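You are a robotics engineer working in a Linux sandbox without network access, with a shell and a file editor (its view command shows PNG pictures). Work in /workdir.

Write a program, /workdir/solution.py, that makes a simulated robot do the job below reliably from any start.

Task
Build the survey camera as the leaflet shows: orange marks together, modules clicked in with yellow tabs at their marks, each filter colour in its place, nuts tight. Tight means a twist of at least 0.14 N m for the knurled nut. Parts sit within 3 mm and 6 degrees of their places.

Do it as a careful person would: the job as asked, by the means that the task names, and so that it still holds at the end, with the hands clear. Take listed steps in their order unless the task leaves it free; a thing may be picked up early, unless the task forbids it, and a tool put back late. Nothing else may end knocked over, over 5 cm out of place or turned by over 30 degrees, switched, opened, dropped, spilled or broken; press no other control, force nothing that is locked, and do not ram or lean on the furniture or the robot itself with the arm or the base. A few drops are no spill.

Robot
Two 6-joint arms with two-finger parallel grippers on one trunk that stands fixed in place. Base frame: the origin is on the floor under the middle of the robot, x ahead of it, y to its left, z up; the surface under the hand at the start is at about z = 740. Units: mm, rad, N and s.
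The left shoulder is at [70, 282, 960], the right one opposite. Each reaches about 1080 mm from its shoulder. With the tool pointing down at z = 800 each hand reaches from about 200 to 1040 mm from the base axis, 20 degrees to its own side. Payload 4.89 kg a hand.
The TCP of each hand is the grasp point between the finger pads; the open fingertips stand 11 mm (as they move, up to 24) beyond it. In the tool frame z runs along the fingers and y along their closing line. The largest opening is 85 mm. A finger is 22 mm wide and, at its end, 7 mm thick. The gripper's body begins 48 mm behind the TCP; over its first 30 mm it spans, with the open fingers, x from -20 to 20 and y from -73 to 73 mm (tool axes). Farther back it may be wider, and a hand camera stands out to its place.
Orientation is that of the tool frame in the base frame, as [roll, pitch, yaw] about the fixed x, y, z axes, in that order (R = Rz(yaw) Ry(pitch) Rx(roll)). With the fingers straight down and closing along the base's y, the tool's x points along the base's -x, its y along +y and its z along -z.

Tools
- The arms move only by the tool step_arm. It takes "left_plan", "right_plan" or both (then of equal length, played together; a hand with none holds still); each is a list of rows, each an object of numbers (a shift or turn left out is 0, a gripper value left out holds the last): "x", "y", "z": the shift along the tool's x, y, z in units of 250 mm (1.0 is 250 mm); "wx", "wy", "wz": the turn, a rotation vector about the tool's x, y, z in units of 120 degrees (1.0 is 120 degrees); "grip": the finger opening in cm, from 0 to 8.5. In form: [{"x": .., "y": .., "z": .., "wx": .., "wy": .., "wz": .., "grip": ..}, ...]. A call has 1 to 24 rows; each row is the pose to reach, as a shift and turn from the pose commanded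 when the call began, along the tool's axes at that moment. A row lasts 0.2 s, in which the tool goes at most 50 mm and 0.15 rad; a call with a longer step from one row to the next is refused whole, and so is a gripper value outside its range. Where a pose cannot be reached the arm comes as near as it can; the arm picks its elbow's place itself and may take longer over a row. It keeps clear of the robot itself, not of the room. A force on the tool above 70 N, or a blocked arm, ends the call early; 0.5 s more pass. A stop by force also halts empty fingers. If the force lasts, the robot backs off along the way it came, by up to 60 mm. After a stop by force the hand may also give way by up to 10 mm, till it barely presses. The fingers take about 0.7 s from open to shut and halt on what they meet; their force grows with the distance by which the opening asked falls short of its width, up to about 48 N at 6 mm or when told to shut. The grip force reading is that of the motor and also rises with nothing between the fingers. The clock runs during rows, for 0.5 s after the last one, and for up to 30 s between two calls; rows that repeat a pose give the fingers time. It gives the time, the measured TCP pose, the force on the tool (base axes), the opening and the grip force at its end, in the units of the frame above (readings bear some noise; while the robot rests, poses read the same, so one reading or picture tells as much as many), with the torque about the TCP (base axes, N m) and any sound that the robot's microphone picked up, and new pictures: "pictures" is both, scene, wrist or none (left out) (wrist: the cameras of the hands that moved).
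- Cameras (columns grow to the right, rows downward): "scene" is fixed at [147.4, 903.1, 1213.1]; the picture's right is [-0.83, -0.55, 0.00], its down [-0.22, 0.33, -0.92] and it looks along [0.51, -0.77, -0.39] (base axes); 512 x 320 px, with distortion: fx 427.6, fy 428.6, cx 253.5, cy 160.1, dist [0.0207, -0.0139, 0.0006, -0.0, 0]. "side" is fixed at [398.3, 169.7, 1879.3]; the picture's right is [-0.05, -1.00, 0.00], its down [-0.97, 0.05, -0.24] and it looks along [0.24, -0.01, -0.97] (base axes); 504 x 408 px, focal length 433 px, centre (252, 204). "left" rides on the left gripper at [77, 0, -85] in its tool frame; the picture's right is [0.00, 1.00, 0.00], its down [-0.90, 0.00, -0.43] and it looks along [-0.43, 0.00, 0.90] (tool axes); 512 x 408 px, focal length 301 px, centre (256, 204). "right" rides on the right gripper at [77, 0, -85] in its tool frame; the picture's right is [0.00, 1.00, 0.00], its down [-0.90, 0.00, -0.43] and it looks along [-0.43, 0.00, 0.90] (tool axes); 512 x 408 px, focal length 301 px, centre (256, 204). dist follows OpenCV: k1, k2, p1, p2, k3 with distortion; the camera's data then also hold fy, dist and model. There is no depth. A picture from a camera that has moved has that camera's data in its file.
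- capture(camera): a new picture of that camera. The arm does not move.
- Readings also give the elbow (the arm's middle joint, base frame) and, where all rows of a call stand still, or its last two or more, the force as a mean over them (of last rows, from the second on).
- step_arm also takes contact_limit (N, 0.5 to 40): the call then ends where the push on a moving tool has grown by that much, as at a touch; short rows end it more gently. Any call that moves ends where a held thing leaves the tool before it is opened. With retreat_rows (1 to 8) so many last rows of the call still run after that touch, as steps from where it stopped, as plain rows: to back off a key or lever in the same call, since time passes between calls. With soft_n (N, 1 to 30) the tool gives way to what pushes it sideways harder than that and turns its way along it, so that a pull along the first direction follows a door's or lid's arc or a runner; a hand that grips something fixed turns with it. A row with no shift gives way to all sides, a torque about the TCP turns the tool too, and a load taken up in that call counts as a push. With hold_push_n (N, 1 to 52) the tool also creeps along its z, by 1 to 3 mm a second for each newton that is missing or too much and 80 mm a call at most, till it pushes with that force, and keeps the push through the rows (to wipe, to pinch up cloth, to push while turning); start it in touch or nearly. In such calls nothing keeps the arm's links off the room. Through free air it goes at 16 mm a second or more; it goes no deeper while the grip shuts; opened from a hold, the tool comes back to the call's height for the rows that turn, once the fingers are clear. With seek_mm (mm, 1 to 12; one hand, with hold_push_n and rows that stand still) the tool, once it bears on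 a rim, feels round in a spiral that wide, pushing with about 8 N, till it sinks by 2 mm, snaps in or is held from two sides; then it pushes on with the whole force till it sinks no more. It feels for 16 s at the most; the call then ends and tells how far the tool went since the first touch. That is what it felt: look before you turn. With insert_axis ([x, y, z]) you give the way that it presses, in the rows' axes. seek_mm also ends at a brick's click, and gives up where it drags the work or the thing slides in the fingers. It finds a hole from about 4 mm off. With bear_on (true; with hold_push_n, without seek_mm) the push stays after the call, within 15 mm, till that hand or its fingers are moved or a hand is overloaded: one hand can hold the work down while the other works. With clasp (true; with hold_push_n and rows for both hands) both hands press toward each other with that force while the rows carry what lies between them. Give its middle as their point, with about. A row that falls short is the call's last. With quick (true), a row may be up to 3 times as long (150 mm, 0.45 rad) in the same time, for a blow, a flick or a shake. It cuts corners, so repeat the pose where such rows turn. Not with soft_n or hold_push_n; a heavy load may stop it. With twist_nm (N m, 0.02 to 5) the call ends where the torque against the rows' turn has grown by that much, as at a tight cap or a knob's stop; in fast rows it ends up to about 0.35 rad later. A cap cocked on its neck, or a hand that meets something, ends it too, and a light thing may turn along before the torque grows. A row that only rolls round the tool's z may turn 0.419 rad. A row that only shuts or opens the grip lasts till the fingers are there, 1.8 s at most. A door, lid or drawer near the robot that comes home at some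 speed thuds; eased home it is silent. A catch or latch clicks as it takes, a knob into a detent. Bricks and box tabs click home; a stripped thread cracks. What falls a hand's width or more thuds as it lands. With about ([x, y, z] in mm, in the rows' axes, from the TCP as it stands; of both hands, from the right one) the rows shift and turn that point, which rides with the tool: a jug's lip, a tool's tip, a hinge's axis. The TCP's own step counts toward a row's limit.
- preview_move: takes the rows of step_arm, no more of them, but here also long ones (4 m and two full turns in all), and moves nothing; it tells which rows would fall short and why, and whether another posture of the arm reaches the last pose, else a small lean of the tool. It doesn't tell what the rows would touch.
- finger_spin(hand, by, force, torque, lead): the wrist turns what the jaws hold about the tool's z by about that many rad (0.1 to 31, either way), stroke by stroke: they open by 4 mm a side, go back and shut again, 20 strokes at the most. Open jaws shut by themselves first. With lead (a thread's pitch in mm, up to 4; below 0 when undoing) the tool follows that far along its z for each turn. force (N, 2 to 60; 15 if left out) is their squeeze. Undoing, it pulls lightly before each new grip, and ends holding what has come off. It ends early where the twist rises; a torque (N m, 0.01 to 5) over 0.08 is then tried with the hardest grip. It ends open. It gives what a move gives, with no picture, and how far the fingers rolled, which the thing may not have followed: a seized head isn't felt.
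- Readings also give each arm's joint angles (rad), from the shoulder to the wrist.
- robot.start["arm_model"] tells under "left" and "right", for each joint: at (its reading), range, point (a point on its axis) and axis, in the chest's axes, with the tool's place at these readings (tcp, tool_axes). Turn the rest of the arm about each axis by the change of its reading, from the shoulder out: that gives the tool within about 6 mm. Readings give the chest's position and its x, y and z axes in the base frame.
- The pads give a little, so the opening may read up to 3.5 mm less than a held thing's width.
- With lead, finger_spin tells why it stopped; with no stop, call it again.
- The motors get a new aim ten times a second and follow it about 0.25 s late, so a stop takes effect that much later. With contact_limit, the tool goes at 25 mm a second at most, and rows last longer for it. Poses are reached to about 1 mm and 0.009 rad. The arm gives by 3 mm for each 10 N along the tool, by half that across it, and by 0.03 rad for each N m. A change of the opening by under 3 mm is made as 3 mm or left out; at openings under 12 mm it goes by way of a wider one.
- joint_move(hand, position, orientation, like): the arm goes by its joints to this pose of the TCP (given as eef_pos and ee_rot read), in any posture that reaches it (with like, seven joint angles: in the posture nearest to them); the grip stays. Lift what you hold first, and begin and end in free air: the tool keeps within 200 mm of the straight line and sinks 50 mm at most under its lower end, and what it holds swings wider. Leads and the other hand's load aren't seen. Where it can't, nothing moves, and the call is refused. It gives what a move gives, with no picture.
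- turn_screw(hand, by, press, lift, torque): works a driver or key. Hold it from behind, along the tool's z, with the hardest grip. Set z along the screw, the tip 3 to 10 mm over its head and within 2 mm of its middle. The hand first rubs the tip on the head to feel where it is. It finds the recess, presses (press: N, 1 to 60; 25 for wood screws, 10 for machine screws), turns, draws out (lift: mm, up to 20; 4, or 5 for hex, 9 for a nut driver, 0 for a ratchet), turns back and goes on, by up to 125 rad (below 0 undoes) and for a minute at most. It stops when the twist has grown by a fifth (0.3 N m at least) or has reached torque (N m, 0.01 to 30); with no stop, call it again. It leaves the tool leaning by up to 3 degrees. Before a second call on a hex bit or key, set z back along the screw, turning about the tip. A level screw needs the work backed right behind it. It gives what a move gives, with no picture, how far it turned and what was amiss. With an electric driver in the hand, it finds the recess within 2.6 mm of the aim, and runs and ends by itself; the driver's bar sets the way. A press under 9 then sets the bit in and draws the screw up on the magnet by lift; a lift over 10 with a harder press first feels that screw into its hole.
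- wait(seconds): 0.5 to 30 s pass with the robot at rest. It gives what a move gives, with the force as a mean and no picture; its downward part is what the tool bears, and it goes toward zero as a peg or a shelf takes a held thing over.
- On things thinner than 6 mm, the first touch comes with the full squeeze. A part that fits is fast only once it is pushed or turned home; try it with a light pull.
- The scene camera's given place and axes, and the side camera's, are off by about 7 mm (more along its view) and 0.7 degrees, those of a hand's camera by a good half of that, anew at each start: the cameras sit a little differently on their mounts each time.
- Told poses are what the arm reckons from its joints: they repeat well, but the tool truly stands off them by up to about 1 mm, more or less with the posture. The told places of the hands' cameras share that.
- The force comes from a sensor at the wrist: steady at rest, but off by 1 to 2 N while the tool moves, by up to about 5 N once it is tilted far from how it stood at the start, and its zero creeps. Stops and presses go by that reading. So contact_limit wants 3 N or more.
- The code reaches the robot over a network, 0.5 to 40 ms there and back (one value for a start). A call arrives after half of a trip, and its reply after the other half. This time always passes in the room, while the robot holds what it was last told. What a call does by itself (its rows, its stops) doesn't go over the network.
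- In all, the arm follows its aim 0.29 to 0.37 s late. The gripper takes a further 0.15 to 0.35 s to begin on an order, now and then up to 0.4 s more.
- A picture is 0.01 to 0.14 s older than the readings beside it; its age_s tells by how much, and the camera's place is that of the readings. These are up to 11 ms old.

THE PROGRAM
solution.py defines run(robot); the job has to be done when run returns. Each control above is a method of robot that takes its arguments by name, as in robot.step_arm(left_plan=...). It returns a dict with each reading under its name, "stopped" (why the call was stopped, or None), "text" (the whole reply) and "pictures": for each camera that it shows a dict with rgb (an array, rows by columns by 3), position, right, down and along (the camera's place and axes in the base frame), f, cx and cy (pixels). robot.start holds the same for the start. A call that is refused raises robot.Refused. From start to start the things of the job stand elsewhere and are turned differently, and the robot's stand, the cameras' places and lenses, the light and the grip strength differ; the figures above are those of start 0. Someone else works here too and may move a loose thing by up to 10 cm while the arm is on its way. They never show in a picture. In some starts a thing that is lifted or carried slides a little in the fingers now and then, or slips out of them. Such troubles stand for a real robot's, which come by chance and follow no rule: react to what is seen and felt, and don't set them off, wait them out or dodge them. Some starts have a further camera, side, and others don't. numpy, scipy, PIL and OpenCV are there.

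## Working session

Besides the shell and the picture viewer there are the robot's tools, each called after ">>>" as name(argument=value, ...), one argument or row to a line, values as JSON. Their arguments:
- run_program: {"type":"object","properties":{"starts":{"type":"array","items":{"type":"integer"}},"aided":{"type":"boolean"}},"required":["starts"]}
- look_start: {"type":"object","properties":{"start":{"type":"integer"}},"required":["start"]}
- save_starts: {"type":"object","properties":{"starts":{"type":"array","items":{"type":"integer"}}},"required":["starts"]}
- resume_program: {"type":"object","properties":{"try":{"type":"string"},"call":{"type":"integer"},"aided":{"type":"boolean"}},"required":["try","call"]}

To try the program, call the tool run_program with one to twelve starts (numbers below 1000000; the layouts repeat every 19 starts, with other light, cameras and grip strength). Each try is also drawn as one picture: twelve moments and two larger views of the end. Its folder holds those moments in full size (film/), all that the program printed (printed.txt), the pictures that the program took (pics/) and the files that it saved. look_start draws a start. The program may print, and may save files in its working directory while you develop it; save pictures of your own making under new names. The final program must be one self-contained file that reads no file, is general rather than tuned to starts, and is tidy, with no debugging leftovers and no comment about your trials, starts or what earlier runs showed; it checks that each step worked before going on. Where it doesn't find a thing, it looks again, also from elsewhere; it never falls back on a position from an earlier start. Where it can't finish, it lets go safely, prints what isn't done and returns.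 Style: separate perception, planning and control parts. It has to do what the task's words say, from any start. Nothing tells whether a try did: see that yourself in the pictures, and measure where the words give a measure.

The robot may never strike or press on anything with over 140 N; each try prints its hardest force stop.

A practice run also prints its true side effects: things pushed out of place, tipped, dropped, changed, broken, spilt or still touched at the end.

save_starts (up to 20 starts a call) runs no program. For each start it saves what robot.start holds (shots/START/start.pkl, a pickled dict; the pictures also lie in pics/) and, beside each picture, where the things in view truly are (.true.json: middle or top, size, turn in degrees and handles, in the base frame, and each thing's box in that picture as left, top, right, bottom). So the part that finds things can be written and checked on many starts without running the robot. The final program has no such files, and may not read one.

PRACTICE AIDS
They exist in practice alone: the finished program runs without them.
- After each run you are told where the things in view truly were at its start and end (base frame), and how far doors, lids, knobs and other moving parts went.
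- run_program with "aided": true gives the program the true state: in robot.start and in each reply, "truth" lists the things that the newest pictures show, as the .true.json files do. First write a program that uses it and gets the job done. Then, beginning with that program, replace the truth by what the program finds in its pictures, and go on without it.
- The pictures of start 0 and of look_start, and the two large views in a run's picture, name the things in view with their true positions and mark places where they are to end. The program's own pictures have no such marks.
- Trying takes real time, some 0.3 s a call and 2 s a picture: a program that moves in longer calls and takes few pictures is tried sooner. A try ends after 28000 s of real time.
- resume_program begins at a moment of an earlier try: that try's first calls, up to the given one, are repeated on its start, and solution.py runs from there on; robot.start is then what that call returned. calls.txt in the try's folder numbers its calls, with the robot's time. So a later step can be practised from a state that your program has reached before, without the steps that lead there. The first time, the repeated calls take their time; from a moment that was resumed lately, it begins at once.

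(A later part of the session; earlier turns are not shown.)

```bash
cd /workdir; cat src/g_job.py
```

```text
# ======================================================================================
# Control: looking, and moving parts about
# ======================================================================================

PARKED = np.array([450.0, 480.0, 1000.0])    # the left hand; the right one mirrors it
SURVEY = [(600, 150), (780, 150), (780, 450), (600, 450)]
SURVEY_Z = 1055.0
# Viewpoints on a part: the camera's distance, heading and tilt (degrees), and how far aside it looks.
CALIBRATION = [(230, 0, 0, 0), (190, 55, 0, -55), (240, 35, 28, 40), (240, -35, 28, -40), (280, -55, 0, 90)]
SECOND_LOOKS = [(240, 0, 0, 0), (330, 35, 0, 130), (330, -35, 0, -130), (220, 0, 25, 0)]
ALL_ROUND = [(0, 8, 0), (110, 8, 0), (-110, 8, 0), (0, -22, 0)]


class Handler:
    """Works with one hand at a time while the other is parked."""

    def __init__(self, robot):
        self.hands = {LEFT: Hand(robot, 'left'), RIGHT: Hand(robot, 'right')}
        self.hand = self.hands[RIGHT]
        self.scene = Scene()
        self.move = None    # the move that last took hold of a part
        self.calibrated = False

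    def use(self, side):
        if side != self.hand.side:
            self.park()
            self.hand = self.hands[side]

    def park(self):
        self.travel(tool_pose(PARKED * (1, self.hand.side, 1), 0.0))

    def travel(self, target, gap=None):
        hand = self.hand
        points = tool_points(round(max(hand.gap, gap or 0)))
        if hand.load:
            points = np.vstack([points, hull_of(hand.load.kind, hand.load.pose)])
        stopped = hand.follow(route(self.scene, hand.side, hand.aim, target, points, 28.0 if hand.load else 45.0), gap)
        self.check_load()
        if stopped:
            raise Setback(f'the {hand.name} arm stopped on its way: {stopped}')

    def check_load(self):
        hand = self.hand
        if hand.load and hand.gap < 3.0:
            name, hand.load = hand.load.name, None
            self.scene.lost_at = hand.pose[:2, 3]
            raise Lost(f'the {name} slipped from the fingers')

    def look(self):
        view = self.hand.look()
        if self.hand.load:
            view.paint(view.hidden, hull_of(self.hand.load.kind, view.tool @ self.hand.load.pose, margin=2.5))
        return view

    def look_at(self, part, distance, heading, tilt, aside):
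        side, point = self.hand.side, apply(part.pose, UP * part.kind.face)
        tool = viewpoint(side, point, distance, np.radians(heading), np.radians(tilt), aside)
        self.travel(drawn_back(self.scene, side, tool, tool_points(85)), None if self.hand.load else 85.0)
        return self.look()

    def survey(self, shift):
        """Pictures of the whole bench from high up, for each hand."""
        views = {}
        for side in (-self.hand.side, self.hand.side):
            self.use(side)
            views[side] = []
            for x, y in SURVEY:
                self.travel(tool_pose((x + shift[0], side * (y + shift[1]), SURVEY_Z), 0.0), 85.0)
                views[side].append(self.look())
        return views

    def take_stock(self, attempt=0):
        """Surveys the bench, from other places at each attempt, and hunts for what is missing."""
        scene, by_side = self.scene, self.survey(45 * min(attempt, 1) * direction(2.4 * attempt))
        views = by_side[LEFT] + by_side[RIGHT]
        if not self.calibrated:
            scene.read_long_parts(views)
            if scene.assembly is None:
                raise Lost('the chassis was not found')
            scene.bench_z = float(np.mean([self.calibrate(side) for side in (self.hand.side, -self.hand.side)]))
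            self.calibrated = True
            for side, hand in self.hands.items():
                for view in by_side[side]:
                    view.set_mount(hand.mount)
        scene.read_all(views)
        for sought in scene.missing():
            self.hunt(sought, views)
        if not any(part.stray for part in scene.long_parts()):
            self.sight(scene.assembly, here=False)

    def hunt(self, sought, views):
        """Looks from all round at the places where the survey's views hint at a missing part."""
        for point in self.scene.stray_places(views, sought)[:3]:
            self.use(LEFT if point[1] > 0 else RIGHT)
            guess = replace(sought, pose=make_pose(point - UP * sought.kind.face))
            near = [self.look_at(guess, 190 + sought.kind.radius, *stand) for stand in ALL_ROUND]
            part = find_stray(self.scene.evidence(near), sought, point)
            if part:
                return self.scene.add_stray(part, views)
            self.scene.misses.append(point[:2])
        return None

    def calibrate(self, side):
        """Finds how a hand's camera sits, from views round a long part. Tells the bench's height."""
        self.use(side)
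        for part in sorted(self.scene.long_parts(), key=lambda part: -side * part.place[1]):
            views = [self.look_at(part, *stand) for stand in CALIBRATION]
            seen = {view: find_long_part(view, part.kind, part.place, 25, BENCH_Z, LEVEL) for view in views}
            views = [view for view in views if seen[view]]
            if len(views) >= 4:
                mount, fit = fit_mount(views, part.kind.edges, [seen[view].pose for view in views], np.eye(4))
                if fit.score > 0.5:
                    self.hand.mount = mount
                    return fit.pose[2, 3] - TRAY_FLOOR * (fit.pose[2, 3] > BENCH_Z + TRAY_FLOOR / 2)
        raise Lost(f'the {self.hand.name} camera could not be calibrated')

    def views_of(self, part, here=True):
        """Pictures of a part: from where the hand stands if here, then from other viewpoints."""
        if here:
            yield self.look()
        for stand in SECOND_LOOKS:
            yield self.look_at(part, *stand)

    def sight(self, part, here=True):
        """Finds a part anew, and looks till its way round is beyond doubt."""
        for count, view in enumerate(self.views_of(part, here)):
            seen = self.scene.refind(view, part, 135 if count else 70)
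            if seen and (seen.kind.mark is None or seen.mark > PLAIN_MARK):
                return seen
            part = seen or part
        self.scene.lose(part, part.place)
        raise Lost(f'the {part.name} is not where it was')

    def check_from_above(self, move):
        """Looks at the part from over it. Gives the move as amended."""
        self.travel(hovering(move.pick.pose @ move.hold), move.pick.gap)
        part = self.sight(move.part)
        move = amended(self.scene, move, part)
        if move is None or (part.kind is MODULE and move.step and part.mark < PLAIN_TAB):
            raise Setback(f'the {part.name} lies otherwise than planned')
        return move

    def grip(self, move):
        """Closes the fingers on a part. Gives the move as amended."""
        self.use(move.side)
        move = move if move.part.stray else self.check_from_above(move)
        hand, part, tool = self.hand, move.part, move.pick.pose @ move.hold
        failure = Lost if part.stray else Setback
        self.travel(hovering(tool), move.pick.gap)
        hand.align(hovering(tool), 0.6)
        self.scene.misses.append(part.place)
        way = tool[:3, 3] - hovering(tool)[:3, 3]
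        if not hand.glide(shifted(hand.aim, way), 5.0, contact_limit=6.0):
            hand.align(tool, 0.8)
        elif not part.stray or np.linalg.norm(tool[:3, 3] - hand.pose[:3, 3]) > 6:
            hand.glide(shifted(hand.aim, -way / 2), 15.0)
            raise failure(f'the fingers met something on their way down to the {part.name}')
        miss = apply(inverse(hand.pose) @ tool, (0, 0, 24.0)) - (0, 0, 24.0)
        hand.set_gap(0.0)
        if not max(move.grip.width - 4.0, 1.0) < hand.gap < move.grip.width + 2.5:
            hand.set_gap(move.pick.gap)
            hand.glide(shifted(hand.aim, -way / 2), 15.0)
            raise failure(f'the fingers did not close on the {part.name}')
        self.scene.misses.pop()
        hand.load = replace(part, pose=shifted(inverse(move.hold), miss * (1, 0, 1)))
        self.move = move
        return move

    def take(self, move):
        move = self.grip(move)
        self.scene.forget(move.part)
        self.hand.rise()
        self.check_load()
        return move

    def release(self, gap):
        self.hand.set_gap(gap)
        self.hand.load = None
        self.hand.rise()

    def set_down(self, stance):
        """Stands the part in the fingers on the bench or a tray."""
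        hand, part = self.hand, self.hand.load
        tool = stance.pose @ inverse(part.pose)
        self.travel(raised(tool, HOVER))
        if not hand.sink(tool[2, 3] + 6, 5.0, 6.0):
            hand.sink(tool[2, 3] - 6, 2.0, 4.0)
        self.check_load()
        if hand.load_z > stance.pose[2, 3] + 8:
            raise Blocked(f'the place for the {part.name} is not free')
        self.release(stance.gap)
        self.scene.loose.append(replace(part, pose=stance.pose))

    def relocate(self, move):
        self.set_down(self.take(move).place)
        if move.part.stray:
            self.take_stock()

    def drag(self, move):
        """Slides the assembly over the bench."""
        move = self.grip(move)
        hand = self.hand
        stopped = hand.glide(raised(move.place.pose @ move.hold, 0.5), 5.0, contact_limit=14.0)
        pose = hand.pose @ hand.load.pose
        self.release(move.place.gap)
        self.scene.assembly = replace(move.part, pose=flat_pose(*pose[:2, 3], self.scene.bench_z, yaw_of(pose)))
        self.sight(self.scene.assembly, here=False)
        if stopped:
            raise Setback('the chassis met something on its way')


# ======================================================================================
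# Control: the job
# ======================================================================================

CLICK_FORCES = (25.0, 38.0, 50.0)
PATIENCE = 24          # moves and recoveries for one step
# How far over its seat a part stands once it is in its socket or on its thread, before it goes home.
ENTERED = {MODULE: (-2.0, 3.9), NUT: (2.5, 7.0)}
TIGHT = 0.14           # N m
TIGHTENING = 0.20
TIGHTENING_PUSHES = (12.0, 16.0, 20.0, 24.0)


class Builder(Handler):
    """Follows the leaflet."""

    def __init__(self, robot):
        super().__init__(robot)
        self.faults = []

    def advance(self):
        """Does the next step of the leaflet, or what makes way for it."""
        scene = self.scene
        move = plan_rescue(scene) or (None if scene.done else plan_drag(scene))
        move = move or plan_fitting(scene, self.hand.side) or plan_drag(scene) or plan_easing(scene)
        if move is None:
            raise Lost(f'no {next_steps(scene)[0].kind.name} can be brought to its place')
        if move.step:
            self.fit(move)
        elif move.part is scene.assembly:
            self.drag(move)
        else:
            self.relocate(move)

    def fit(self, move):
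        """Takes a part to its seat. The assembly is sighted from over the seat: past a small part
        in the fingers, or before a long one is fetched."""
        scene, step = self.scene, move.step
        seat = inverse(scene.assembly.pose) @ move.place.pose
        over_seat = raised(move.place.pose @ move.hold, HOVER)
        self.use(move.side)
        if step.kind.mark:
            self.travel(viewpoint(move.side, move.place.pose[:3, 3], 215, heading_of(over_seat)), 85.0)
            self.sight(scene.assembly)
        move = self.take(move)
        if not step.kind.mark:
            self.travel(over_seat)
            self.sight(scene.assembly)
        seat = scene.assembly.pose @ seat
        if not best_stance(move.side, [seat], move.grip, move.hold, scene.obstacles()):
            raise Setback('the chassis lies otherwise than planned')
        self.insert(step, seat)
        if step.kind is NUT:
            self.run_down(step, seat)
            self.tighten(step)
        self.release(move.place.gap)
        self.confirm(step)

    def insert(self, step, seat):
        hand = self.hand
        tool = seat @ inverse(hand.load.pose)
        self.travel(raised(tool, HOVER))
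        hand.align(raised(tool, HOVER), 0.6)
        if hand.sink(tool[2, 3] + step.kind.entry + 3, 5.0, 6.0):
            raise Setback(f'the {step.name} met something on its way down')
        hand.align(raised(tool, step.kind.entry + 3))
        low, high = ENTERED.get(step.kind, (-2.5, 2.0))
        hand.heard = ''
        if not hand.sink(tool[2, 3] + low - 3, 2.0, 4.0):
            raise Setback(f'the {step.name} found nothing to stand on')
        for seek in ({}, {'seek_mm': 4}):
            hand.press(6.0 if step.kind is NUT and not seek else 10.0, **seek)
            self.check_load()
            if low < hand.load_z - seat[2, 3] < high and (step.kind is not MODULE or self.click()):
                return
            if hand.load_z - seat[2, 3] < low:
                break
            hand.press(4.0)
        raise Setback(f'the {step.name} did not go in')

    def click(self):
        for force in CLICK_FORCES:
            if 'snap' not in self.hand.heard:
                self.hand.press(force)
        return 'snap' in self.hand.heard

    def run_down(self, step, seat):
        """Spins a nut down till it stops at the end of its thread. One that doesn't is taken off."""
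        hand, rolled, stalls = self.hand, 0.0, 0
        seated = raised(hand.aim, seat[2, 3] - hand.load_z + 1.5)
        while rolled < 2 * THREAD_TURN and stalls < 4:
            angle, stopped = hand.spin(20.0)
            rolled += angle
            stalls += bool(stopped) or angle < 1.0
            self.check_load()
            hand.swing(raised(seated, max(THREAD_TURN - rolled, 0) * THREAD_PITCH / (2 * np.pi)))
            if 'twist' in (stopped or '') and rolled > 0.75 * THREAD_TURN:
                return
        for _ in range(4):
            hand.spin(-20.0)
            if hand.gap < self.move.grip.width + 2.5:
                raise Setback(f'the {step.name} did not run down')
            hand.swing(make_pose(hand.aim[:3, 3], seated[:3, :3]))
        hand.load = None
        raise Lost(f'the {step.name} did not come off again')

    def tighten(self, step):
        """Tightens a nut. The push keeps the assembly from turning along."""
        hand, start, most = self.hand, self.hand.aim, 0.0
        for push in TIGHTENING_PUSHES:
            most = max(most, hand.wrench(TIGHTENING, push))
            if most >= TIGHTENING:
                break
            hand.set_gap(self.move.place.gap)
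            hand.swing(start)
        if most < TIGHT + 0.02:
            self.faults.append(f'the {step.name} is not tight')

    def confirm(self, step):
        """Ticks a step off once a picture shows it done."""
        assembly = replace(self.scene.assembly, kind=assembly_kind(self.scene.done + [step]))
        for view in self.views_of(assembly):
            seen = refind_long_part(view, assembly, self.scene.bench_z)
            if seen and shows_fitted(view, step, seen.pose):
                self.scene.done.append(step)
                self.scene.assembly = seen
                return
        raise Lost(f'the {step.name} does not show in its place')

    def put_back(self):
        """Gets the hand up and empty."""
        hand = self.hand
        if hand.pose[2, 3] < self.scene.bench_z + 100:
            hand.rise()
        self.check_load()
        if hand.load:
            for stance in itertools.islice(resting_places(self.scene, self.move), 4):
                with contextlib.suppress(Blocked):
                    self.set_down(stance)
                    return self.scene.misses.append(stance.pose[:2, 3])
            raise Setback(f'the {hand.load.name} could not be put down')
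        return None

    def recover(self, setback, attempt):
        held = self.hand.load
        self.put_back()
        if isinstance(setback, Lost) or self.scene.doubtful() or (held and held.stray) or attempt % 4 == 3:
            self.take_stock(attempt)
        elif held:
            self.sight(self.scene.assembly, here=False)

    def build(self):
        """Works till the leaflet is through, or till a step has failed too often."""
        setback, setbacks, turns = Lost(), 0, 0
        while self.scene.steps_left and turns < PATIENCE:
            done = len(self.scene.done)
            try:
                self.recover(setback, setbacks) if setback else self.advance()
                setback = None
            except Setback as new:
                print(new)
                setback, setbacks = new, setbacks + 1
            setbacks, turns = (0, 0) if len(self.scene.done) > done else (setbacks, turns + 1)
        self.park()
```

```bash
cd /workdir; cat src/b_models.py
```

```text
# ======================================================================================
# The kit: dimensions, the leaflet's plan, and the edges by which each part is recognised
# ======================================================================================

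BENCH_Z = 740.0
TRAY_FLOOR = 8.0
TRAY_RIM = 16.0
SOCKETS = [(x, y) for y in (25.0, -25.0) for x in (-46.0, 0.0, 46.0)]
FILTER_ORDER = ['green', 'red', 'white', 'blue', 'yellow', 'purple']  # as SOCKETS
STUDS = [(-71.0, -41.0), (71.0, 41.0), (-71.0, 41.0), (71.0, -41.0)]
STUD_TOP = 46.0
TAB_ANGLE = np.radians(200)
BOARD_SEAT = 8.0       # heights over the chassis' underside
MODULE_SEAT = 10.0
CUP_SEAT = 14.0
COVER_SEAT = 12.0
NUT_SEAT = 37.0
THREAD_PITCH = 0.8
THREAD_TURN = 37.5     # from the thread's start down to the cover

# Hues, as the logarithms of red over green and of blue over green.
BENCH_HUE = (-0.30, 0.20)
TRAY_HUE = (0.62, -0.08)
FILTER_HUES = {'green': (-0.66, -0.47), 'red': (0.92, -0.05), 'white': (0.0, 0.0),
               'blue': (-0.37, 0.54), 'yellow': (0.19, -1.15), 'purple': (0.35, 0.58)}
# Every paint in the scene: its hue, how far that varies, and its least and greatest brightness.
PAINTS = {'bench': (BENCH_HUE, 0.09, -0.7, 0.6), 'tray': (TRAY_HUE, 0.12, -0.5, 1.2),
          'dark': ((-0.07, 0.07), 0.2, -9.0, -0.4), 'board': ((-0.2, 0.42), 0.17, -1.2, 0.1),
          'shaded white': ((-0.03, 0.03), 0.12, -0.6, 1.5),
          **{name: (hue, 0.1 if name == 'white' else 0.2, -0.1 if name == 'white' else -0.9, 1.5)
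             for name, hue in FILTER_HUES.items()}}

# How the colour changes on crossing an edge outward, as weights of red, green and blue.
ANY = (0.0, 0.0, 0.0)
BRIGHTER = (0.58, 0.58, 0.58)
DARKER = (-0.58, -0.58, -0.58)
BLUER = (0.0, 0.3, 0.95)
REDDER = (0.97, 0.2, 0.0)
LESS_RED = (-0.55, 0.35, 0.75)
LESS_WHITE = (0.0, -0.7, -0.7)
LESS_YELLOW = (-0.3, -0.8, 0.5)


def circle(x, y, radius, count=24, hole=False):
    """An outline: level points with their outward normals."""
    normals = direction(np.arange(count) * 2 * np.pi / count).T
    return np.array([x, y]) + radius * normals, -normals if hole else normals


def rectangle(length, width, corner=0.0, spacing=6.0, corner_count=0, x=0.0, hole=False):
    points, normals = [], []
    for side in range(4):
        out, half = (length / 2, width / 2) if side % 2 == 0 else (width / 2, length / 2)
        count = max(1, round(2 * (half - corner) / spacing))
        along = ((np.arange(count) + 0.5) / count * 2 - 1) * (half - corner)
        arc = direction((np.arange(corner_count) + 0.5) / max(corner_count, 1) * np.pi / 2).T
        spin = turn(UP * side * np.pi / 2)[:2, :2].T
        points += [np.c_[np.full(count, out), along] @ spin,
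                   ([out - corner, half - corner] + corner * arc) @ spin]
        normals += [np.tile([1.0, 0.0], (count, 1)) @ spin, arc @ spin]
    return np.vstack(points) + [x, 0], np.vstack(normals) * (-1 if hole else 1)


def rim(outline, low, high, eye, colour, only=None):
    """Edge samples (point, tangent, normal, colour) of an upright wall seen from eye: its foot
    where it faces the eye, else its top. only keeps the 'near' or the 'far' ones."""
    points, normals = outline
    near = np.sum((eye[:2] - points) * normals, axis=1) > 0
    zero = np.zeros(len(points))
    rows = np.c_[points, np.where(near, low, high), -normals[:, 1], normals[:, 0], zero,
                 normals, zero, np.tile(colour, (len(points), 1))]
    return rows if only is None else rows[near == (only == 'near')]


def flanks(x, y, radius, low, high, eye, colour, count=5):
    """Edge samples of the two straight sides of an upright cylinder."""
    offset = eye[:2] - (x, y)
    distance = np.linalg.norm(offset)
    if distance < 0.2 * abs(eye[2]) + radius:
        return np.empty((0, 12))
    bearing, spread = np.arctan2(offset[1], offset[0]), np.arccos(radius / distance)
    normals = direction(bearing + np.array([-spread, spread])).T
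    return np.array([[*((x, y) + radius * n), z, *UP, *n, 0, *colour]
                     for n in normals for z in np.linspace(low, high, count)])


def clear_of(rows, cylinders, eye, either_side=False):
    """The samples that no upright cylinder (x, y, radius, low, high) hides or, with
    either_side, stands behind."""
    if len(cylinders) == 0 or len(rows) == 0:
        return rows
    cylinders = np.asarray(cylinders, float)
    ray = eye - rows[:, :3]
    slope = (ray[:, :2] / ray[:, 2:])[:, None]
    offset = rows[:, None, :2] - cylinders[:, :2]
    low, high = cylinders[:, 3] - rows[:, 2:3], cylinders[:, 4] - rows[:, 2:3]
    if not either_side:
        low = np.maximum(low, 0.0)
    rise = -np.sum(offset * slope, axis=2) / (np.sum(slope ** 2, axis=2) + 1e-9)
    rise = np.minimum(np.maximum(rise, low), high)
    hit = (np.linalg.norm(offset + rise[..., None] * slope, axis=2) < cylinders[:, 2]) & (high > low)
    return rows[~hit.any(axis=1)]


POSTS = [(x, y, r, 0, top) for x, y in STUDS for r, top in ((5.0, 35.0), (3.2, STUD_TOP + 0.5))]
CONNECTOR = [(x, 0, 5.0, 2, 13.4) for x in np.linspace(-20, 20, 9)]
HANDLE = [(x, 0, 9.0, 25, 37.5) for x in np.linspace(-19, 19, 7)]
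LENS_BLOCK = [(0, y, 7.3, 8, 20) for y in (-4, 0, 4)]


def chassis_rim_edges(eye):
    rows = [rim(rectangle(166, 106, 10, 5, 3), 11.7, 11.7, eye, DARKER),
            rim(rectangle(160.2, 100.2, 15, 6, hole=True), 11.7, 11.7, eye, DARKER, 'near')]
    return np.vstack([clear_of(np.vstack(rows), POSTS, eye)]
                     + [flanks(x, y, 4.5, 14, 30, eye, ANY) for x, y in STUDS])


def chassis_edges(eye):
    ribs = [rim(rectangle(4.2, 79.5, spacing=8, x=x), 6.8, 6.8, eye, DARKER, 'near') for x in (-52, 0, 52)]
    return np.vstack([chassis_rim_edges(eye), clear_of(np.vstack(ribs), POSTS, eye)])


def board_edges(eye):
    rows = [rim(rectangle(128, 86, 4, 5), 0.3, 2, eye, REDDER)]
    for x, y in SOCKETS:
        rows += [rim(circle(x, y, 16.0), 2, 5.7, eye, BLUER),
                 rim(circle(x, y, 13.3, hole=True), 2, 5.7, eye, BLUER)]
    return np.vstack([clear_of(np.vstack(rows), CONNECTOR, eye),
                      rim(rectangle(47.8, 7.9, spacing=3), 13.5, 13.5, eye, DARKER)])


def module_edges(eye):
    tab = apply(flat_pose(0, 0, 0, TAB_ANGLE), (13.0, 0, 0))
    base = rim(circle(0, 0, 12.6, 36), 0.3, 7.7, eye, BRIGHTER)
    block = rim(rectangle(13.1, 20.8, 6.5, 2.5, 4), 19.4, 19.4, eye, ANY, 'far')
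    points, normals = rectangle(2.0, 6.4, spacing=1.6, x=12.8)
    spin = turn(UP * TAB_ANGLE)[:2, :2].T
    marker = rim((points @ spin, normals @ spin), 5.9, 8.3, eye, LESS_YELLOW)
    return np.vstack([clear_of(base, LENS_BLOCK + [(tab[0], tab[1], 3.4, 5, 8.5)], eye, True),
                      clear_of(block, [(0, 0, 13.2, 0, 8.2)], eye, True),
                      clear_of(marker, LENS_BLOCK + [(0, 0, 11.5, 0, 8)], eye)])


def cup_edges(eye):
    body = np.vstack([rim(circle(0, 0, 15.8, 32), 0.3, 18.3, eye, ANY),
                      rim(circle(0, 0, 15.8, 32), 18.3, 18.3, eye, DARKER, 'near')])
    return np.vstack([clear_of(body, [(0, 0, 12.8, 19, 24)], eye),
                      rim(circle(0, 0, 8.35), 24.5, 24.5, eye, BRIGHTER),
                      flanks(0, 0, 15.7, 4, 15, eye, ANY, 3)])


def cover_edges(eye):
    rows = [rim(rectangle(166.2, 106.2, 10.2, 6, 2), 25, 25, eye, LESS_WHITE)]
    rows += [rim(circle(x, y, 13.0, hole=True), 25, 25, eye, LESS_WHITE) for x, y in SOCKETS]
    rows += [rim(circle(x, y, 2.8, 8, hole=True), 25, 25, eye, LESS_WHITE) for x, y in STUDS]
    return clear_of(np.vstack(rows), HANDLE, eye)


def nut_edges(eye):
    return np.vstack([rim(circle(0, 0, 8.7, 28), 3.4, 10.9, eye, BRIGHTER),
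                      rim(circle(0, 0, 2.75, 8), 11.7, 11.7, eye, BRIGHTER)])


def wall_edges(length):
    """The outer face of a tray's wall, which runs along y and looks toward x."""
    along = np.arange(12 - length / 2, length / 2 - 12, 8.0)
    outline = np.c_[0 * along, along], np.tile([1.0, 0.0], (len(along), 1))
    return lambda eye: rim(outline, 0, TRAY_RIM, eye, LESS_RED)


def lifted(edges, height):
    """The edges of a part that lies this much above the frame's origin."""
    return lambda eye: edges(eye - UP * height) + height * np.eye(12)[2]


def block(length, width, corner, low, high, paint, x=0.0, y=0.0):
    """An upright solid with round corners or, with no paint, a hollow in the blocks before it."""
    return length, width, corner, low, high, paint, x, y


def pegs(places, radius, low, high, paint):
    return [block(2 * radius, 2 * radius, radius, low, high, paint, x, y) for x, y in places]


MIDDLE = [(0, 0)]
BLOCKS = {
    'chassis': [block(166, 106, 10, 0, 12, 'white'), block(160, 100, 7, 4, 12, None)]
    + pegs(STUDS, 4.5, 4, 34, 'dark') + pegs(STUDS, 2.5, 34, STUD_TOP, 'white'),
    'board': [block(128, 86, 4, 0, 2, 'board'), block(48, 8, 0, 2, 13.5, 'white')]
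    + pegs(SOCKETS, 16, 2, 6, 'dark') + pegs(SOCKETS, 13.3, 2, 6, None),
    'cover': [block(166, 106, 10, 0, 25, 'white'), block(50, 14.5, 2, 25, 37, 'white')] + pegs(SOCKETS, 13, 0, 25, None),
    'module': pegs(MIDDLE, 12.6, 0, 8, 'dark') + [block(13.1, 20.8, 6.5, 8, 20, 'dark')],
    'filter cup': pegs(MIDDLE, 15.8, 0, 18, 'own') + pegs(MIDDLE, 12.8, 18, 24, 'own') + pegs(MIDDLE, 8.4, 23, 24, 'dark'),
    'nut': pegs(MIDDLE, 7.5, 0, 12, 'dark') + pegs(MIDDLE, 8.7, 2, 11, 'dark'),
}


@functools.lru_cache(maxsize=None)
def skin_of(name, colour):
    """A part's surface as faces of 1 mm cubes, in no order: points, normals and paints."""
    low = np.array([-85, -55, -1]) + 0.5
    x, y, z = np.meshgrid(*(np.arange(count) + first for count, first in zip((170, 110, 48), low)),
                          indexing='ij', sparse=True)
    solid = np.full((170, 110, 48), -1)
    for length, width, corner, foot, top, paint, mid_x, mid_y in BLOCKS[name]:
        beyond = np.hypot(np.maximum(abs(x - mid_x) - length / 2 + corner, 0),
                          np.maximum(abs(y - mid_y) - width / 2 + corner, 0))
        number = list(PAINTS).index(colour if paint == 'own' else paint) if paint else -1
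        solid[(beyond <= corner) & (z > foot) & (z < top)] = number
    faces = []
    for axis, sign in itertools.product(range(3), (1, -1)):
        cells = np.argwhere((solid >= 0) & (np.roll(solid, -sign, axis) < 0))
        normals = np.tile(sign * np.eye(3)[axis], (len(cells), 1))
        paints = solid[tuple(cells.T)]
        if axis < 2:
            paints[paints == list(PAINTS).index('white')] = list(PAINTS).index('shaded white')
        faces.append(np.c_[low + cells + normals / 2, normals, paints])
    faces = np.random.default_rng(0).permutation(np.vstack(faces))
    return faces[:, :3], faces[:, 3:6], faces[:, 6].astype(int)


def discs(points, radius, top):
    return [(x, y, radius, top) for x, y in points]


def slab(length, width, top, radius=8.0):
    """Discs that fill a rectangle."""
    xs, ys = (np.linspace(radius - size / 2, size / 2 - radius, int(size / radius)) for size in (length, width))
    return discs(itertools.product(xs, ys), radius, top)


@dataclass(frozen=True)
class Grip:
    """Where the fingers take a part: x, y and the height of their tips in its frame, the width
    there, and the tool's heading in that frame (None where the part is round). drawback counts
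    against the grip. A makeshift one serves only to fetch the part out of a tight place, for
    which the fingers may stand aside of its middle. One whose tips go beyond its point is for
    a fallen part, and takes it from any side."""
    x: float
    y: float
    tips: float
    width: float
    heading: float = None
    drawback: float = 0.0
    makeshift: bool = False
    aside: float = 0.0
    beyond: float = 0.0


@dataclass(frozen=True, eq=False)
class Kind:
    """A kind of part. face is the height of most of its edges; body, what it takes up, as discs
    (x, y, radius, top); mark, the places of its orange mark; entry, the height over its seat at
    which it begins to mate; guide, the edges by which the next part is aimed at it."""
    name: str
    edges: object
    height: float
    face: float
    body: list
    grips: list
    entry: float = 0.0
    mark: list = None
    guide: object = None

    @property
    def round(self):
        return len(self.body) == 1 and self.grips[0].heading is None

    @property
    def radius(self):
        return max(np.hypot(x, y) + radius for x, y, radius, _ in self.body)


END_WALLS = [Grip(x, y, 6.5, 3.0, np.pi / 2) for x in (-81.5, 81.5) for y in (-12, 12)]
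SIDE_WALLS = [Grip(x, y, 6.5, 3.0, 0.0) for x in (-26, 26) for y in (-51.5, 51.5)]
CHASSIS = Kind('chassis', chassis_edges, STUD_TOP, 11.7,
               slab(166, 106, 12) + discs(STUDS, 4.5, 34) + discs(STUDS, 2.5, STUD_TOP),
               END_WALLS + SIDE_WALLS, mark=[(-23, -46, 4), (-23, -48, 4), (-23, -53, 7), (-23, -51.5, 12)])
BOARD = Kind('board', board_edges, 13.5, 3.0, slab(128, 86, 5.7) + discs([c[:2] for c in CONNECTOR], 4, 13.5),
             [Grip(0, 0, 7.0, 8.0, 0.0), Grip(0, 0, 7.0, 48.0, np.pi / 2, 20)], 10.0, [(-23, -39, 2), (-23, -40, 2)])
COVER = Kind('cover', cover_edges, 37.0, 25.0, slab(166, 106, 25) + discs([c[:2] for c in HANDLE], 7, 37),
             [Grip(0, 0, 27.5, 14.5, 0.0), Grip(0, 0, 27.5, 50.0, np.pi / 2, 20)], 13.0, [(-23, -46, 25), (-23, -48, 25)])
MODULE = Kind('module', module_edges, 20.0, 9.0, [(0, 0, 13.0, 20)],
              [Grip(0, 0, 9.5, 14.0, np.pi / 2), Grip(0, 0, 4.0, 25.5, None, 30, True, beyond=4.0)]
              + [Grip(0, 0, 2.0, 25.5, None, 10, True, x) for x in (-4, 4)], 4.0)
CUP = Kind('filter cup', cup_edges, 24.0, 12.0, [(0, 0, 16.0, 24)],
           [Grip(0, 0, 10.0, 31.5), Grip(0, 0, 19.0, 25.0, None, 30, True),
            Grip(0, 0, 11.0, 31.5, None, 30, True, beyond=5.0)], 5.0)
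NUT = Kind('nut', nut_edges, 12.0, 7.0, [(0, 0, 8.8, 12)],
           [Grip(0, 0, 3.0, 17.2), Grip(0, 0, 9.1, 17.2, None, 90, True), Grip(0, 0, 7.0, 17.2, None, 30, True, beyond=3.0)]
           + [Grip(0, 0, 3.0, 17.2, None, 10, True, x) for x in (-5, 5)], 9.0)


@dataclass(eq=False)
class Part:
    """A part as it was seen. score tells how well its edges fitted, and mark how plainly the
    mark showed that tells its way round. A stray one lies where, or as, it can't be fitted from."""
    kind: Kind
    pose: np.ndarray
    score: float = 1.0
    mark: float = 1.0
    colour: str = ''
    stray: bool = False

    @property
    def name(self):
        return f'{self.colour} {self.kind.name}'.strip()

    @property
    def place(self):
        return self.pose[:2, 3]

    @property
    def skin(self):
        return skin_of(self.kind.name, self.colour)

    def discs(self):
        """What the part takes up in the room, as discs (x, y, radius, top)."""
        if self.stray:
            points = apply(self.pose, self.skin[0][:600])
            return np.c_[points[:, :2], np.full(len(points), 2.0), points[:, 2]]
        body = np.array(self.kind.body, float)
        tops = apply(self.pose, body[:, [0, 1, 3]])
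        return np.c_[tops[:, :2], body[:, 2], tops[:, 2]]

    def overlaps(self, other):
        """Whether the two parts take up the same ground."""
        mine, theirs = self.discs(), other.discs()
        return bool(np.any(cdist(mine[:, :2], theirs[:, :2]) < mine[:, 2:3] + theirs[:, 2] - 4))


@dataclass(frozen=True)
class Step:
    """One part of the leaflet, with its seat in the frame of the chassis."""
    kind: Kind
    x: float
    y: float
    z: float
    colour: str = ''

    @property
    def name(self):
        return f'{self.colour} {self.kind.name} at ({self.x:.0f}, {self.y:.0f})'.strip()

    def seat(self, chassis):
        return chassis @ flat_pose(self.x, self.y, self.z)


LEAFLET = ([Step(BOARD, 0, 0, BOARD_SEAT)]
           + [Step(MODULE, x, y, MODULE_SEAT) for x, y in SOCKETS]
           + [Step(CUP, x, y, CUP_SEAT, colour) for (x, y), colour in zip(SOCKETS, FILTER_ORDER)]
           + [Step(COVER, 0, 0, COVER_SEAT)]
           + [Step(NUT, x, y, NUT_SEAT) for x, y in STUDS])


def assembly_kind(done):
    """The chassis as it looks, and as it can be gripped, with these steps done."""
    body = CHASSIS.body + [(step.x + x, step.y + y, radius, step.z + top)
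                           for step in done for x, y, radius, top in step.kind.body]
    fitted = [(step.x, step.y, step.kind.radius + 0.5, 0, step.z + step.kind.height)
              for step in done if step.kind.mark is None]
    kinds = {step.kind for step in done}
    if COVER in kinds:
        return replace(CHASSIS, body=body, face=COVER_SEAT + COVER.face,
                       edges=lambda eye: clear_of(lifted(cover_edges, COVER_SEAT)(eye), fitted, eye),
                       grips=[replace(grip, tips=grip.tips + COVER_SEAT) for grip in COVER.grips],
                       mark=[(x, y, z + COVER_SEAT) for x, y, z in COVER.mark])
    if BOARD not in kinds:
        return CHASSIS

    def frame(eye):
        return clear_of(chassis_rim_edges(eye), fitted, eye)

    def board(eye):
        return clear_of(lifted(board_edges, BOARD_SEAT)(eye), POSTS + fitted, eye)

    filled = sum(step.kind is CUP for step in done) == len(SOCKETS)
    return replace(CHASSIS, body=body, grips=END_WALLS, edges=lambda eye: np.vstack([frame(eye), board(eye)]),
                   guide=frame if filled else board, mark=CHASSIS.mark + [(x, y, z + BOARD_SEAT) for x, y, z in BOARD.mark])
```

```bash
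cd /workdir; cat src/c_lstray.py src/c_scene.py
```

```text
# ======================================================================================
# Perception: finding a stray part, however it lies, by paint that nothing else explains
# ======================================================================================

def paint_likeness(tones):
    """For each paint, how well each pixel matches it."""
    likeness = []
    for hue, spread, low, high in PAINTS.values():
        off_hue = np.linalg.norm(tones[..., :2] - hue, axis=2) / spread
        off_brightness = (tones[..., 2] - np.clip(tones[..., 2], low, high)) / 0.15
        likeness.append(np.exp(-(off_hue ** 2 + off_brightness ** 2) / 2))
    return np.array(likeness, np.float32)


def render(view, parts):
    """For each pixel, the distance and the paint of the nearest of these parts; paint -1 is none."""
    nothing = 1e5 * 16 - 1
    keys = np.full(view.hidden.shape, nothing, np.float32)
    for part in parts:
        points, _, paints = part.skin
        points = apply(part.pose, points)
        pixels = view.project(points)
        seen = view.shows(pixels)
        columns, rows = np.round(pixels[seen]).astype(int).T
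        distances = np.linalg.norm(points[seen] - view.eye, axis=1)
        np.minimum.at(keys, (rows, columns), (16 * np.round(distances) + paints[seen]).astype(np.float32))
    keys = cv2.erode(keys, np.ones((3, 3), np.uint8))
    return keys // 16, np.where(keys < nothing, keys % 16, -1)


class Evidence:
    """What a view shows besides the ground and the known parts. gains tells, for each paint and
    pixel, how much better that paint explains the pixel than they do, from -1 to 1. beyond
    marks the pixels that show floor or leaflet in the place of the bench."""

    def __init__(self, view, known, beyond):
        self.view = view
        self.distance, paints = render(view, known)
        likeness = paint_likeness(view.tones)
        expected = np.zeros_like(likeness[0])
        backgrounds = {'bench': True, 'tray': True, 'dark': beyond, 'shaded white': beyond}
        for number, name in enumerate(PAINTS):
            mask = (paints == number) | ((paints < 0) & backgrounds.get(name, False))
            expected = np.maximum(expected, likeness[number] * cv2.dilate(mask.astype(np.uint8), np.ones((5, 5), np.uint8)))
        self.gains = (likeness - expected - 0.05) / (likeness + expected + 0.15)

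    def at(self, points, paints):
        """The gains of these paints at these points, and whether each point is in plain view."""
        pixels = self.view.project(points)
        columns, rows = (np.clip(pixels[..., k] + 0.5, 0, size - 1).astype(int)
                         for k, size in enumerate(self.distance.shape[::-1]))
        unhidden = np.linalg.norm(points - self.view.eye, axis=-1) < self.distance[rows, columns] + 3
        return self.gains[paints, rows, columns], self.view.shows(pixels) & unhidden


def stray_places(evidence, sought, grid, region, bench_z, bias):
    """Where in the region the middle of the sought part may be, the likeliest point first."""
    paint = np.bincount(sought.skin[2][sought.skin[1][:, 2] > 0]).argmax()
    heights = bench_z + np.arange(6, 60, 7)
    maps = np.zeros((len(heights),) + grid.shape, np.float32)
    for z, image in zip(heights, maps):
        points = grid.points(z)[region]
        gains, seen = map(np.array, zip(*(item.at(points, paint) for item in evidence)))
        image[region] = np.sum(np.maximum(gains, -0.2) * seen, axis=0) / (np.sum(seen, axis=0) + 0.7)
        image[:] = cv2.GaussianBlur(image, (0, 0), 0.35 * sought.kind.radius / grid.step)
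    peaks = peaks_of(np.float32(maps.max(axis=0) + bias) * region, sought.kind.radius / grid.step, 0.05)
    return [np.r_[grid.place(cell), heights[maps[:, cell[0], cell[1]].argmax()]] for cell in peaks]


def support(evidence, part, poses, count):
    """For each of these poses of a part, the gain over its visible skin, and the size of that skin."""
    points, normals, paints = (array[:count] for array in part.skin)
    turns, origins = poses[:, :3, :3].transpose(0, 2, 1), poses[:, :3, 3]
    points, normals = points @ turns + origins[:, None], normals @ turns
    gain, size = np.zeros((2, len(poses)))
    for item in evidence:
        sight = item.view.eye - origins
        sight /= np.linalg.norm(sight, axis=1, keepdims=True)
        gains, seen = item.at(points, paints)
        weights = np.maximum(np.einsum('npc,nc->np', normals, sight), 0) * seen / count
        gain += np.sum(weights * gains, axis=1)
        size += np.sum(weights, axis=1)
    return gain, size


def scattered(poses, middle, shifts, rotvecs):
    """The poses, each shifted, and turned about the part's middle."""
    poses = np.array(np.broadcast_to(poses, (len(shifts), 4, 4)))
    middles = poses[:, :3, :3] @ middle + poses[:, :3, 3] + shifts
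    poses[:, :3, :3] = Rotation.from_rotvec(rotvecs).as_matrix() @ poses[:, :3, :3]
    poses[:, :3, 3] = middles - poses[:, :3, :3] @ middle
    return poses


def search_poses(evidence, sought, point):
    """The poses near the point in which the sought part explains the views best. Many guesses
    climb uphill in ever smaller steps, and the worse ones drop out."""
    random, guesses, brood = np.random.default_rng(0), 3000, 24
    kind, middle, span = sought.kind, UP * sought.kind.face, 12 + 0.5 * sought.kind.radius
    poses = scattered(make_pose(point - middle), middle, random.uniform(-1, 1, (guesses, 3)) * (span, span, 20),
                      np.outer(random.uniform(0, 2 * np.pi, guesses), UP))
    poses = scattered(poses, middle, np.zeros((guesses, 3)),
                      random.normal(0, 0.25 if kind.mark else 1.2, (guesses, 3)) * (1, 1, 0))
    poses = poses[np.argsort(-support(evidence, sought, poses, 150)[0])[:32]]
    for step in np.geomspace(0.4 * span, 0.5, 36):
        steps = random.normal(0, step, (len(poses) * brood, 6)) * random.random((len(poses) * brood, 6))
        steps[::brood] = 0
        poses = scattered(np.repeat(poses, brood, axis=0), middle, steps[:, :3], steps[:, 3:] * 1.5 / kind.radius)
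        gain, size = support(evidence, sought, poses, 200000 // len(poses))
        merit = gain + 0.01 * size * poses[:, 2, 2]
        best = merit.reshape(-1, brood).argmax(axis=1) + np.arange(0, len(poses), brood)
        poses = poses[best[np.argsort(-merit[best])][:max(len(best) - 1, 5)]]
    return poses


def find_stray(evidence, sought, point):
    """The sought part near the point, or None. Where it lies fairly level, its edges settle the pose."""
    def mean_gain(pose):
        gain, size = support(evidence, sought, pose[None], 2000)
        return float(gain[0] / (size[0] + 0.1))

    kind, views = sought.kind, [item.view for item in evidence]
    poses = search_poses(evidence, sought, point)
    level = flat_pose(*apply(poses[0], UP * kind.face), yaw_of(poses[0])) @ make_pose(-UP * kind.face)
    fits = [fit_pose(views, kind.edges, pose @ flat_pose(0, 0, 0, yaw), FREE, (8, 6, 4, 3, 2))
            for pose in (level, *poses) if lean_of(pose) < 0.9 for yaw in (0, np.pi)]
    fit = max(fits, key=lambda fit: fit.score)
    if fit.score > 0.55 and mean_gain(fit.pose) > max(0.1, mean_gain(poses[0]) - 0.12):
        return replace(sought, pose=fit.pose, score=fit.score)
    if mean_gain(poses[0]) > 0.3:
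        return replace(sought, pose=poses[0], score=0.0)
    return None


# ======================================================================================
# Perception: what is known of the bench and of everything on it
# ======================================================================================

STATION = 680.0    # the kit lies within this distance of the chassis


def agreed(sightings):
    """One part for each place that several sightings give, the surest first."""
    groups = []
    for part in sorted(sightings, key=lambda part: -part.score):
        group = next((g for g in groups if g[0].name == part.name and apart(g[0].pose, part.pose) < 15), None)
        groups.append([part]) if group is None else group.append(part)
    parts = []
    for group in sorted(groups, key=lambda g: -sum(part.score ** 4 for part in g)):
        marked = max(group, key=lambda part: part.mark * part.score)
        pose = flat_pose(*group[0].pose[:3, 3], yaw_of(marked.pose))
        if all(apart(pose, other.pose) > 15 for other in parts):
            parts.append(replace(marked, pose=pose, score=sum(part.score ** 4 for part in group)))
    return parts


class Scene:
    """The assembly, the loose parts, the trays and the free bench."""

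    def __init__(self):
        self.bench_z = BENCH_Z
        self.done = []
        self.assembly = None
        self.loose = []
        self.misses = []    # the places where handling a part has failed
        self.lost_at = None
        self.grid = Grid((350, -900), (1200, 900), 2.0)
        self.bench = self.tray = self.ground = np.zeros(self.grid.shape, bool)
        self.bench_room = self.tray_room = np.zeros(self.grid.shape, np.float32)
        self.fixtures = np.empty((0, 4))

    @property
    def steps_left(self):
        return [step for step in LEAFLET if step not in self.done]

    def wanted(self):
        """How many parts of each kind and colour are needed besides the known ones."""
        return (collections.Counter((step.kind, step.colour) for step in self.steps_left)
                - collections.Counter((part.kind, part.colour) for part in self.loose))

    def missing(self):
        """One each of the parts that are needed but not known, the large ones first."""
        return sorted((Part(kind, np.eye(4), mark=0.0, colour=colour, stray=True) for kind, colour in self.wanted()),
                      key=lambda part: -part.kind.radius)

    def misses_at(self, place):
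        return sum(np.linalg.norm(miss - place) < 12 for miss in self.misses)

    def doubtful(self):
        """The parts that have failed so often that they may not lie as they seem to."""
        return [part for part in self.loose if not part.stray and self.misses_at(part.place) >= 2]

    def long_parts(self):
        return [part for part in [self.assembly] + self.loose if part and part.kind.mark]

    def obstacles(self, without=()):
        """Everything that stands on the bench, as discs (x, y, radius, top)."""
        return np.vstack([self.fixtures] + [part.discs() for part in [self.assembly] + self.loose if part not in without])

    def _search(self, views, kind):
        known = [part for part in self.long_parts() if part.kind.name == kind.name]
        sightings = [fit_long_part(view, kind, part.pose) for view in views for part in known]
        if not any(sightings):
            sightings = [find_long_part(view, kind, view.eye[:2] + (150, 0), np.array([220, 300]), self.bench_z)
                         for view in views]
        return agreed(filter(None, sightings))[:1]

    def read_long_parts(self, views):
        """Finds chassis, board and cover in views from high up. A chassis that doesn't show is
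        taken to be covered."""
        self.assembly = next(iter(self._search(views, assembly_kind(self.done))), self.assembly)
        parts = [part for step in self.steps_left if step.kind.mark for part in self._search(views, step.kind)]
        self.loose = [part for part in parts if not (self.assembly and part.overlaps(self.assembly))]

    def read_all(self, views):
        """Builds the scene anew from views from high up. Doubtful parts are left to be hunted for."""
        self.read_long_parts(views)
        small = agreed(part for view in views for part in find_small_parts(
            view, view.eye[:2] + (150, 0), np.array([300, 450]), self.bench_z, self.long_parts()))
        self._map_ground(views, self.loose + small)
        parts, self.loose = self.loose + small, []
        for part in parts:
            if self.belongs(part) and self.wanted()[part.kind, part.colour]:
                self.loose.append(part)
        for part in self.doubtful():
            self.lose(part, part.place)
            self.misses = [miss for miss in self.misses if np.linalg.norm(miss - part.place) >= 12]

    def evidence(self, views):
        """What the views show besides everything that is known."""
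        chassis = self.assembly.pose
        known = [Part(step.kind, step.seat(chassis), colour=step.colour) for step in self.done]
        known += [Part(CHASSIS, chassis)] + self.loose
        pixels = np.moveaxis(np.indices(views[0].hidden.shape)[::-1], 0, -1)
        return [Evidence(view, known, ~self.ground[self.grid.cell(view.ground(pixels, self.bench_z))]) for view in views]

    def stray_places(self, views, sought):
        """Where views from high up hint at a missing part. Places near where a part was lost
        come earlier, and those that were tried in vain come later."""
        def near(place, reach):
            return np.exp(-np.sum((places - place) ** 2, axis=2) / reach ** 2)

        places = self.grid.points(0.0)[..., :2]
        region = ndimage.binary_dilation(self.ground, iterations=5) & (near(self.assembly.place, STATION) > 1 / np.e)
        bias = (0 if self.lost_at is None else 0.3 * near(self.lost_at, 80)) - sum(0.06 * near(miss, 25) for miss in self.misses)
        return stray_places(self.evidence(views), sought, self.grid, region, self.bench_z, bias)

    def add_stray(self, part, views):
        self.loose.append(part)
        self._map_ground(views, self.loose)

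    def belongs(self, part):
        """Whether a part stands free on this station's bench or trays."""
        if part.overlaps(self.assembly):
            return False
        cell = self.grid.cell(part.place)
        on_tray = part.pose[2, 3] > self.bench_z + TRAY_FLOOR / 2
        return apart(part.pose, self.assembly.pose) < STATION and (self.tray_room if on_tray else self.bench_room)[cell] > 0

    def update(self, view, centre, span):
        """Takes in what a near view shows of the small parts round the centre, and tells them."""
        seen = []
        for part in find_small_parts(view, centre, span, self.bench_z, self.long_parts()):
            if self.belongs(part):
                old = [other for other in self.loose if not other.kind.mark and apart(other.pose, part.pose) < 12]
                self.loose = [other for other in self.loose if other not in old] + [part]
                seen.append(part)
        self.loose = [part for part in self.loose if part.kind.mark or part in seen or not is_gone(view, part)]
        return seen

    def refind(self, view, part, span):
        """A part as a near view shows it, where it was or near by; None if it doesn't show."""
        if part.kind.mark:
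            seen = refind_long_part(view, part, self.bench_z)
        else:
            others = [other for other in self.loose if other is not part]
            seen = [new for new in self.update(view, part.place, span)
                    if new.name == part.name and all(apart(new.pose, other.pose) > 10 for other in others)]
            seen = min(seen, key=lambda new: apart(new.pose, part.pose), default=None)
        return seen and self.swap(part, seen)

    def swap(self, old, new):
        """Puts a new sighting of a part in the place of the old one."""
        if old is self.assembly:
            self.assembly = new
        else:
            self.loose = [part for part in self.loose if part not in (old, new)] + [new]
        return new

    def forget(self, part):
        self.loose = [other for other in self.loose if other is not part]

    def lose(self, part, place):
        self.forget(part)
        self.lost_at = place

    def ground_z(self, place):
        return self.bench_z + (TRAY_FLOOR if self.tray_room[self.grid.cell(place)] > 0 else 0.0)

    def _footprint(self, part, margin):
        mask = np.zeros(self.grid.shape, np.uint8)
        outline = np.column_stack(self.grid.cell(hull_of(part.kind, part.pose, margin=margin))[::-1])
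        return cv2.fillConvexPoly(mask, cv2.convexHull(outline.astype(np.int32)), 1) > 0

    def _map_ground(self, views, parts):
        """Maps bench, trays and leaflet. Ground that is hidden now stays as it was seen before."""
        bench, tray = np.zeros((2,) + self.grid.shape, bool)
        for view in views:
            (low, low_seen), (high, high_seen) = (self.grid.pixels(view, self.bench_z + z) for z in (0, TRAY_RIM))
            bench |= low_seen & (view.sample(low, view.bench) > 0.5)
            tray |= low_seen & high_seen & (view.sample(low, view.tray) * view.sample(high, view.tray) > 0.5)
        bench, tray = bench | (self.bench & ~tray), tray | (self.tray & ~bench)
        for part in [self.assembly] + parts:
            if part.stray:
                bench |= self._footprint(part, 5.0) & ~tray
            elif part.pose[2, 3] < self.bench_z + TRAY_FLOOR / 2:
                bench |= self._footprint(part, 5.0)
                tray &= ~self._footprint(part, 3.0)
        self.bench, self.tray = bench, tray
        own, any_tray, rims = self._map_trays(views, tray)
        level = ndimage.binary_closing(bench | any_tray, iterations=6)
        self.ground = ndimage.binary_fill_holes(ndimage.binary_closing(level, iterations=12)) & (own | ~any_tray)
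        self.bench_room, self.tray_room = (ndimage.distance_transform_edt(mask) * self.grid.step
                                           for mask in (level & ~any_tray, own))
        self.fixtures = np.vstack(rims + [self._backdrop(level)])

    def _map_trays(self, views, tray):
        """The masks of this station's trays and of all trays, and the rims as discs."""
        own, every = np.zeros((2,) + self.grid.shape, np.uint8)
        rims = []
        labels, count = ndimage.label(ndimage.binary_closing(ndimage.binary_opening(tray), iterations=3))
        for label in np.flatnonzero(np.bincount(labels.ravel())[1:] * self.grid.step ** 2 > 8000) + 1:
            box = centre, size, degrees = cv2.minAreaRect(np.argwhere(labels == label).astype(np.float32))
            corners = np.round(cv2.boxPoints(box)[:, ::-1]).astype(np.int32)
            cv2.fillConvexPoly(every, corners, 1)
            pose = flat_pose(*self.grid.place(centre), self.bench_z, np.radians(degrees))
            if abs(pose[1, 3] - self.assembly.pose[1, 3]) < STATION - 200:
                cv2.fillConvexPoly(own, corners, 1)
                rims += [self._wall(views, pose @ flat_pose(0, 0, 0, k * np.pi / 2), *np.roll(size, k) * self.grid.step)
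                         for k in range(4)]
        return own > 0, every > 0, rims

    @staticmethod
    def _wall(views, tray_pose, across, length):
        pose = tray_pose @ flat_pose(across / 2, 0)
        fit = fit_pose(views, wall_edges(length), pose, (5, 0, 0, 0, 0, 0.02), (7, 4, 2))
        along = np.arange(1 - length / 2, length / 2, 3.0)
        tops = apply(fit.pose if fit.score > 0.4 else pose, [(-4.0, y, TRAY_RIM) for y in along])
        return np.c_[tops[:, :2], np.full(len(tops), 4.3), tops[:, 2]]

    def _backdrop(self, ground):
        """What hides the bench behind the chassis (the leaflet), taken to lean back steeply."""
        depth = ndimage.distance_transform_edt(~ground) * self.grid.step
        cells = np.argwhere((depth > 4) & (depth < 100) & (np.indices(depth.shape) % 6 == 0).all(axis=0))
        places = self.grid.place(cells)
        offset = places - self.assembly.place
        rows = np.c_[places, np.full(len(cells), 7.0), self.bench_z + 5 + 1.9 * depth[tuple(cells.T)]]
        return rows[(offset[:, 0] > 50) & (np.abs(offset[:, 1]) < 400)]


def is_gone(view, part):
    """Whether the view shows bare ground where a small part stood."""
    points = ring(part.pose, 4.0, part.kind.face, 12)
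    return bool(view.shows(view.project(points)).all()) and sum(ground_round(view, points)) > 0.9 and (
        part.kind is not CUP or sum(ground_round(view, ring(part.pose, 4.0, part.kind.height, 12))) > 0.9)
```

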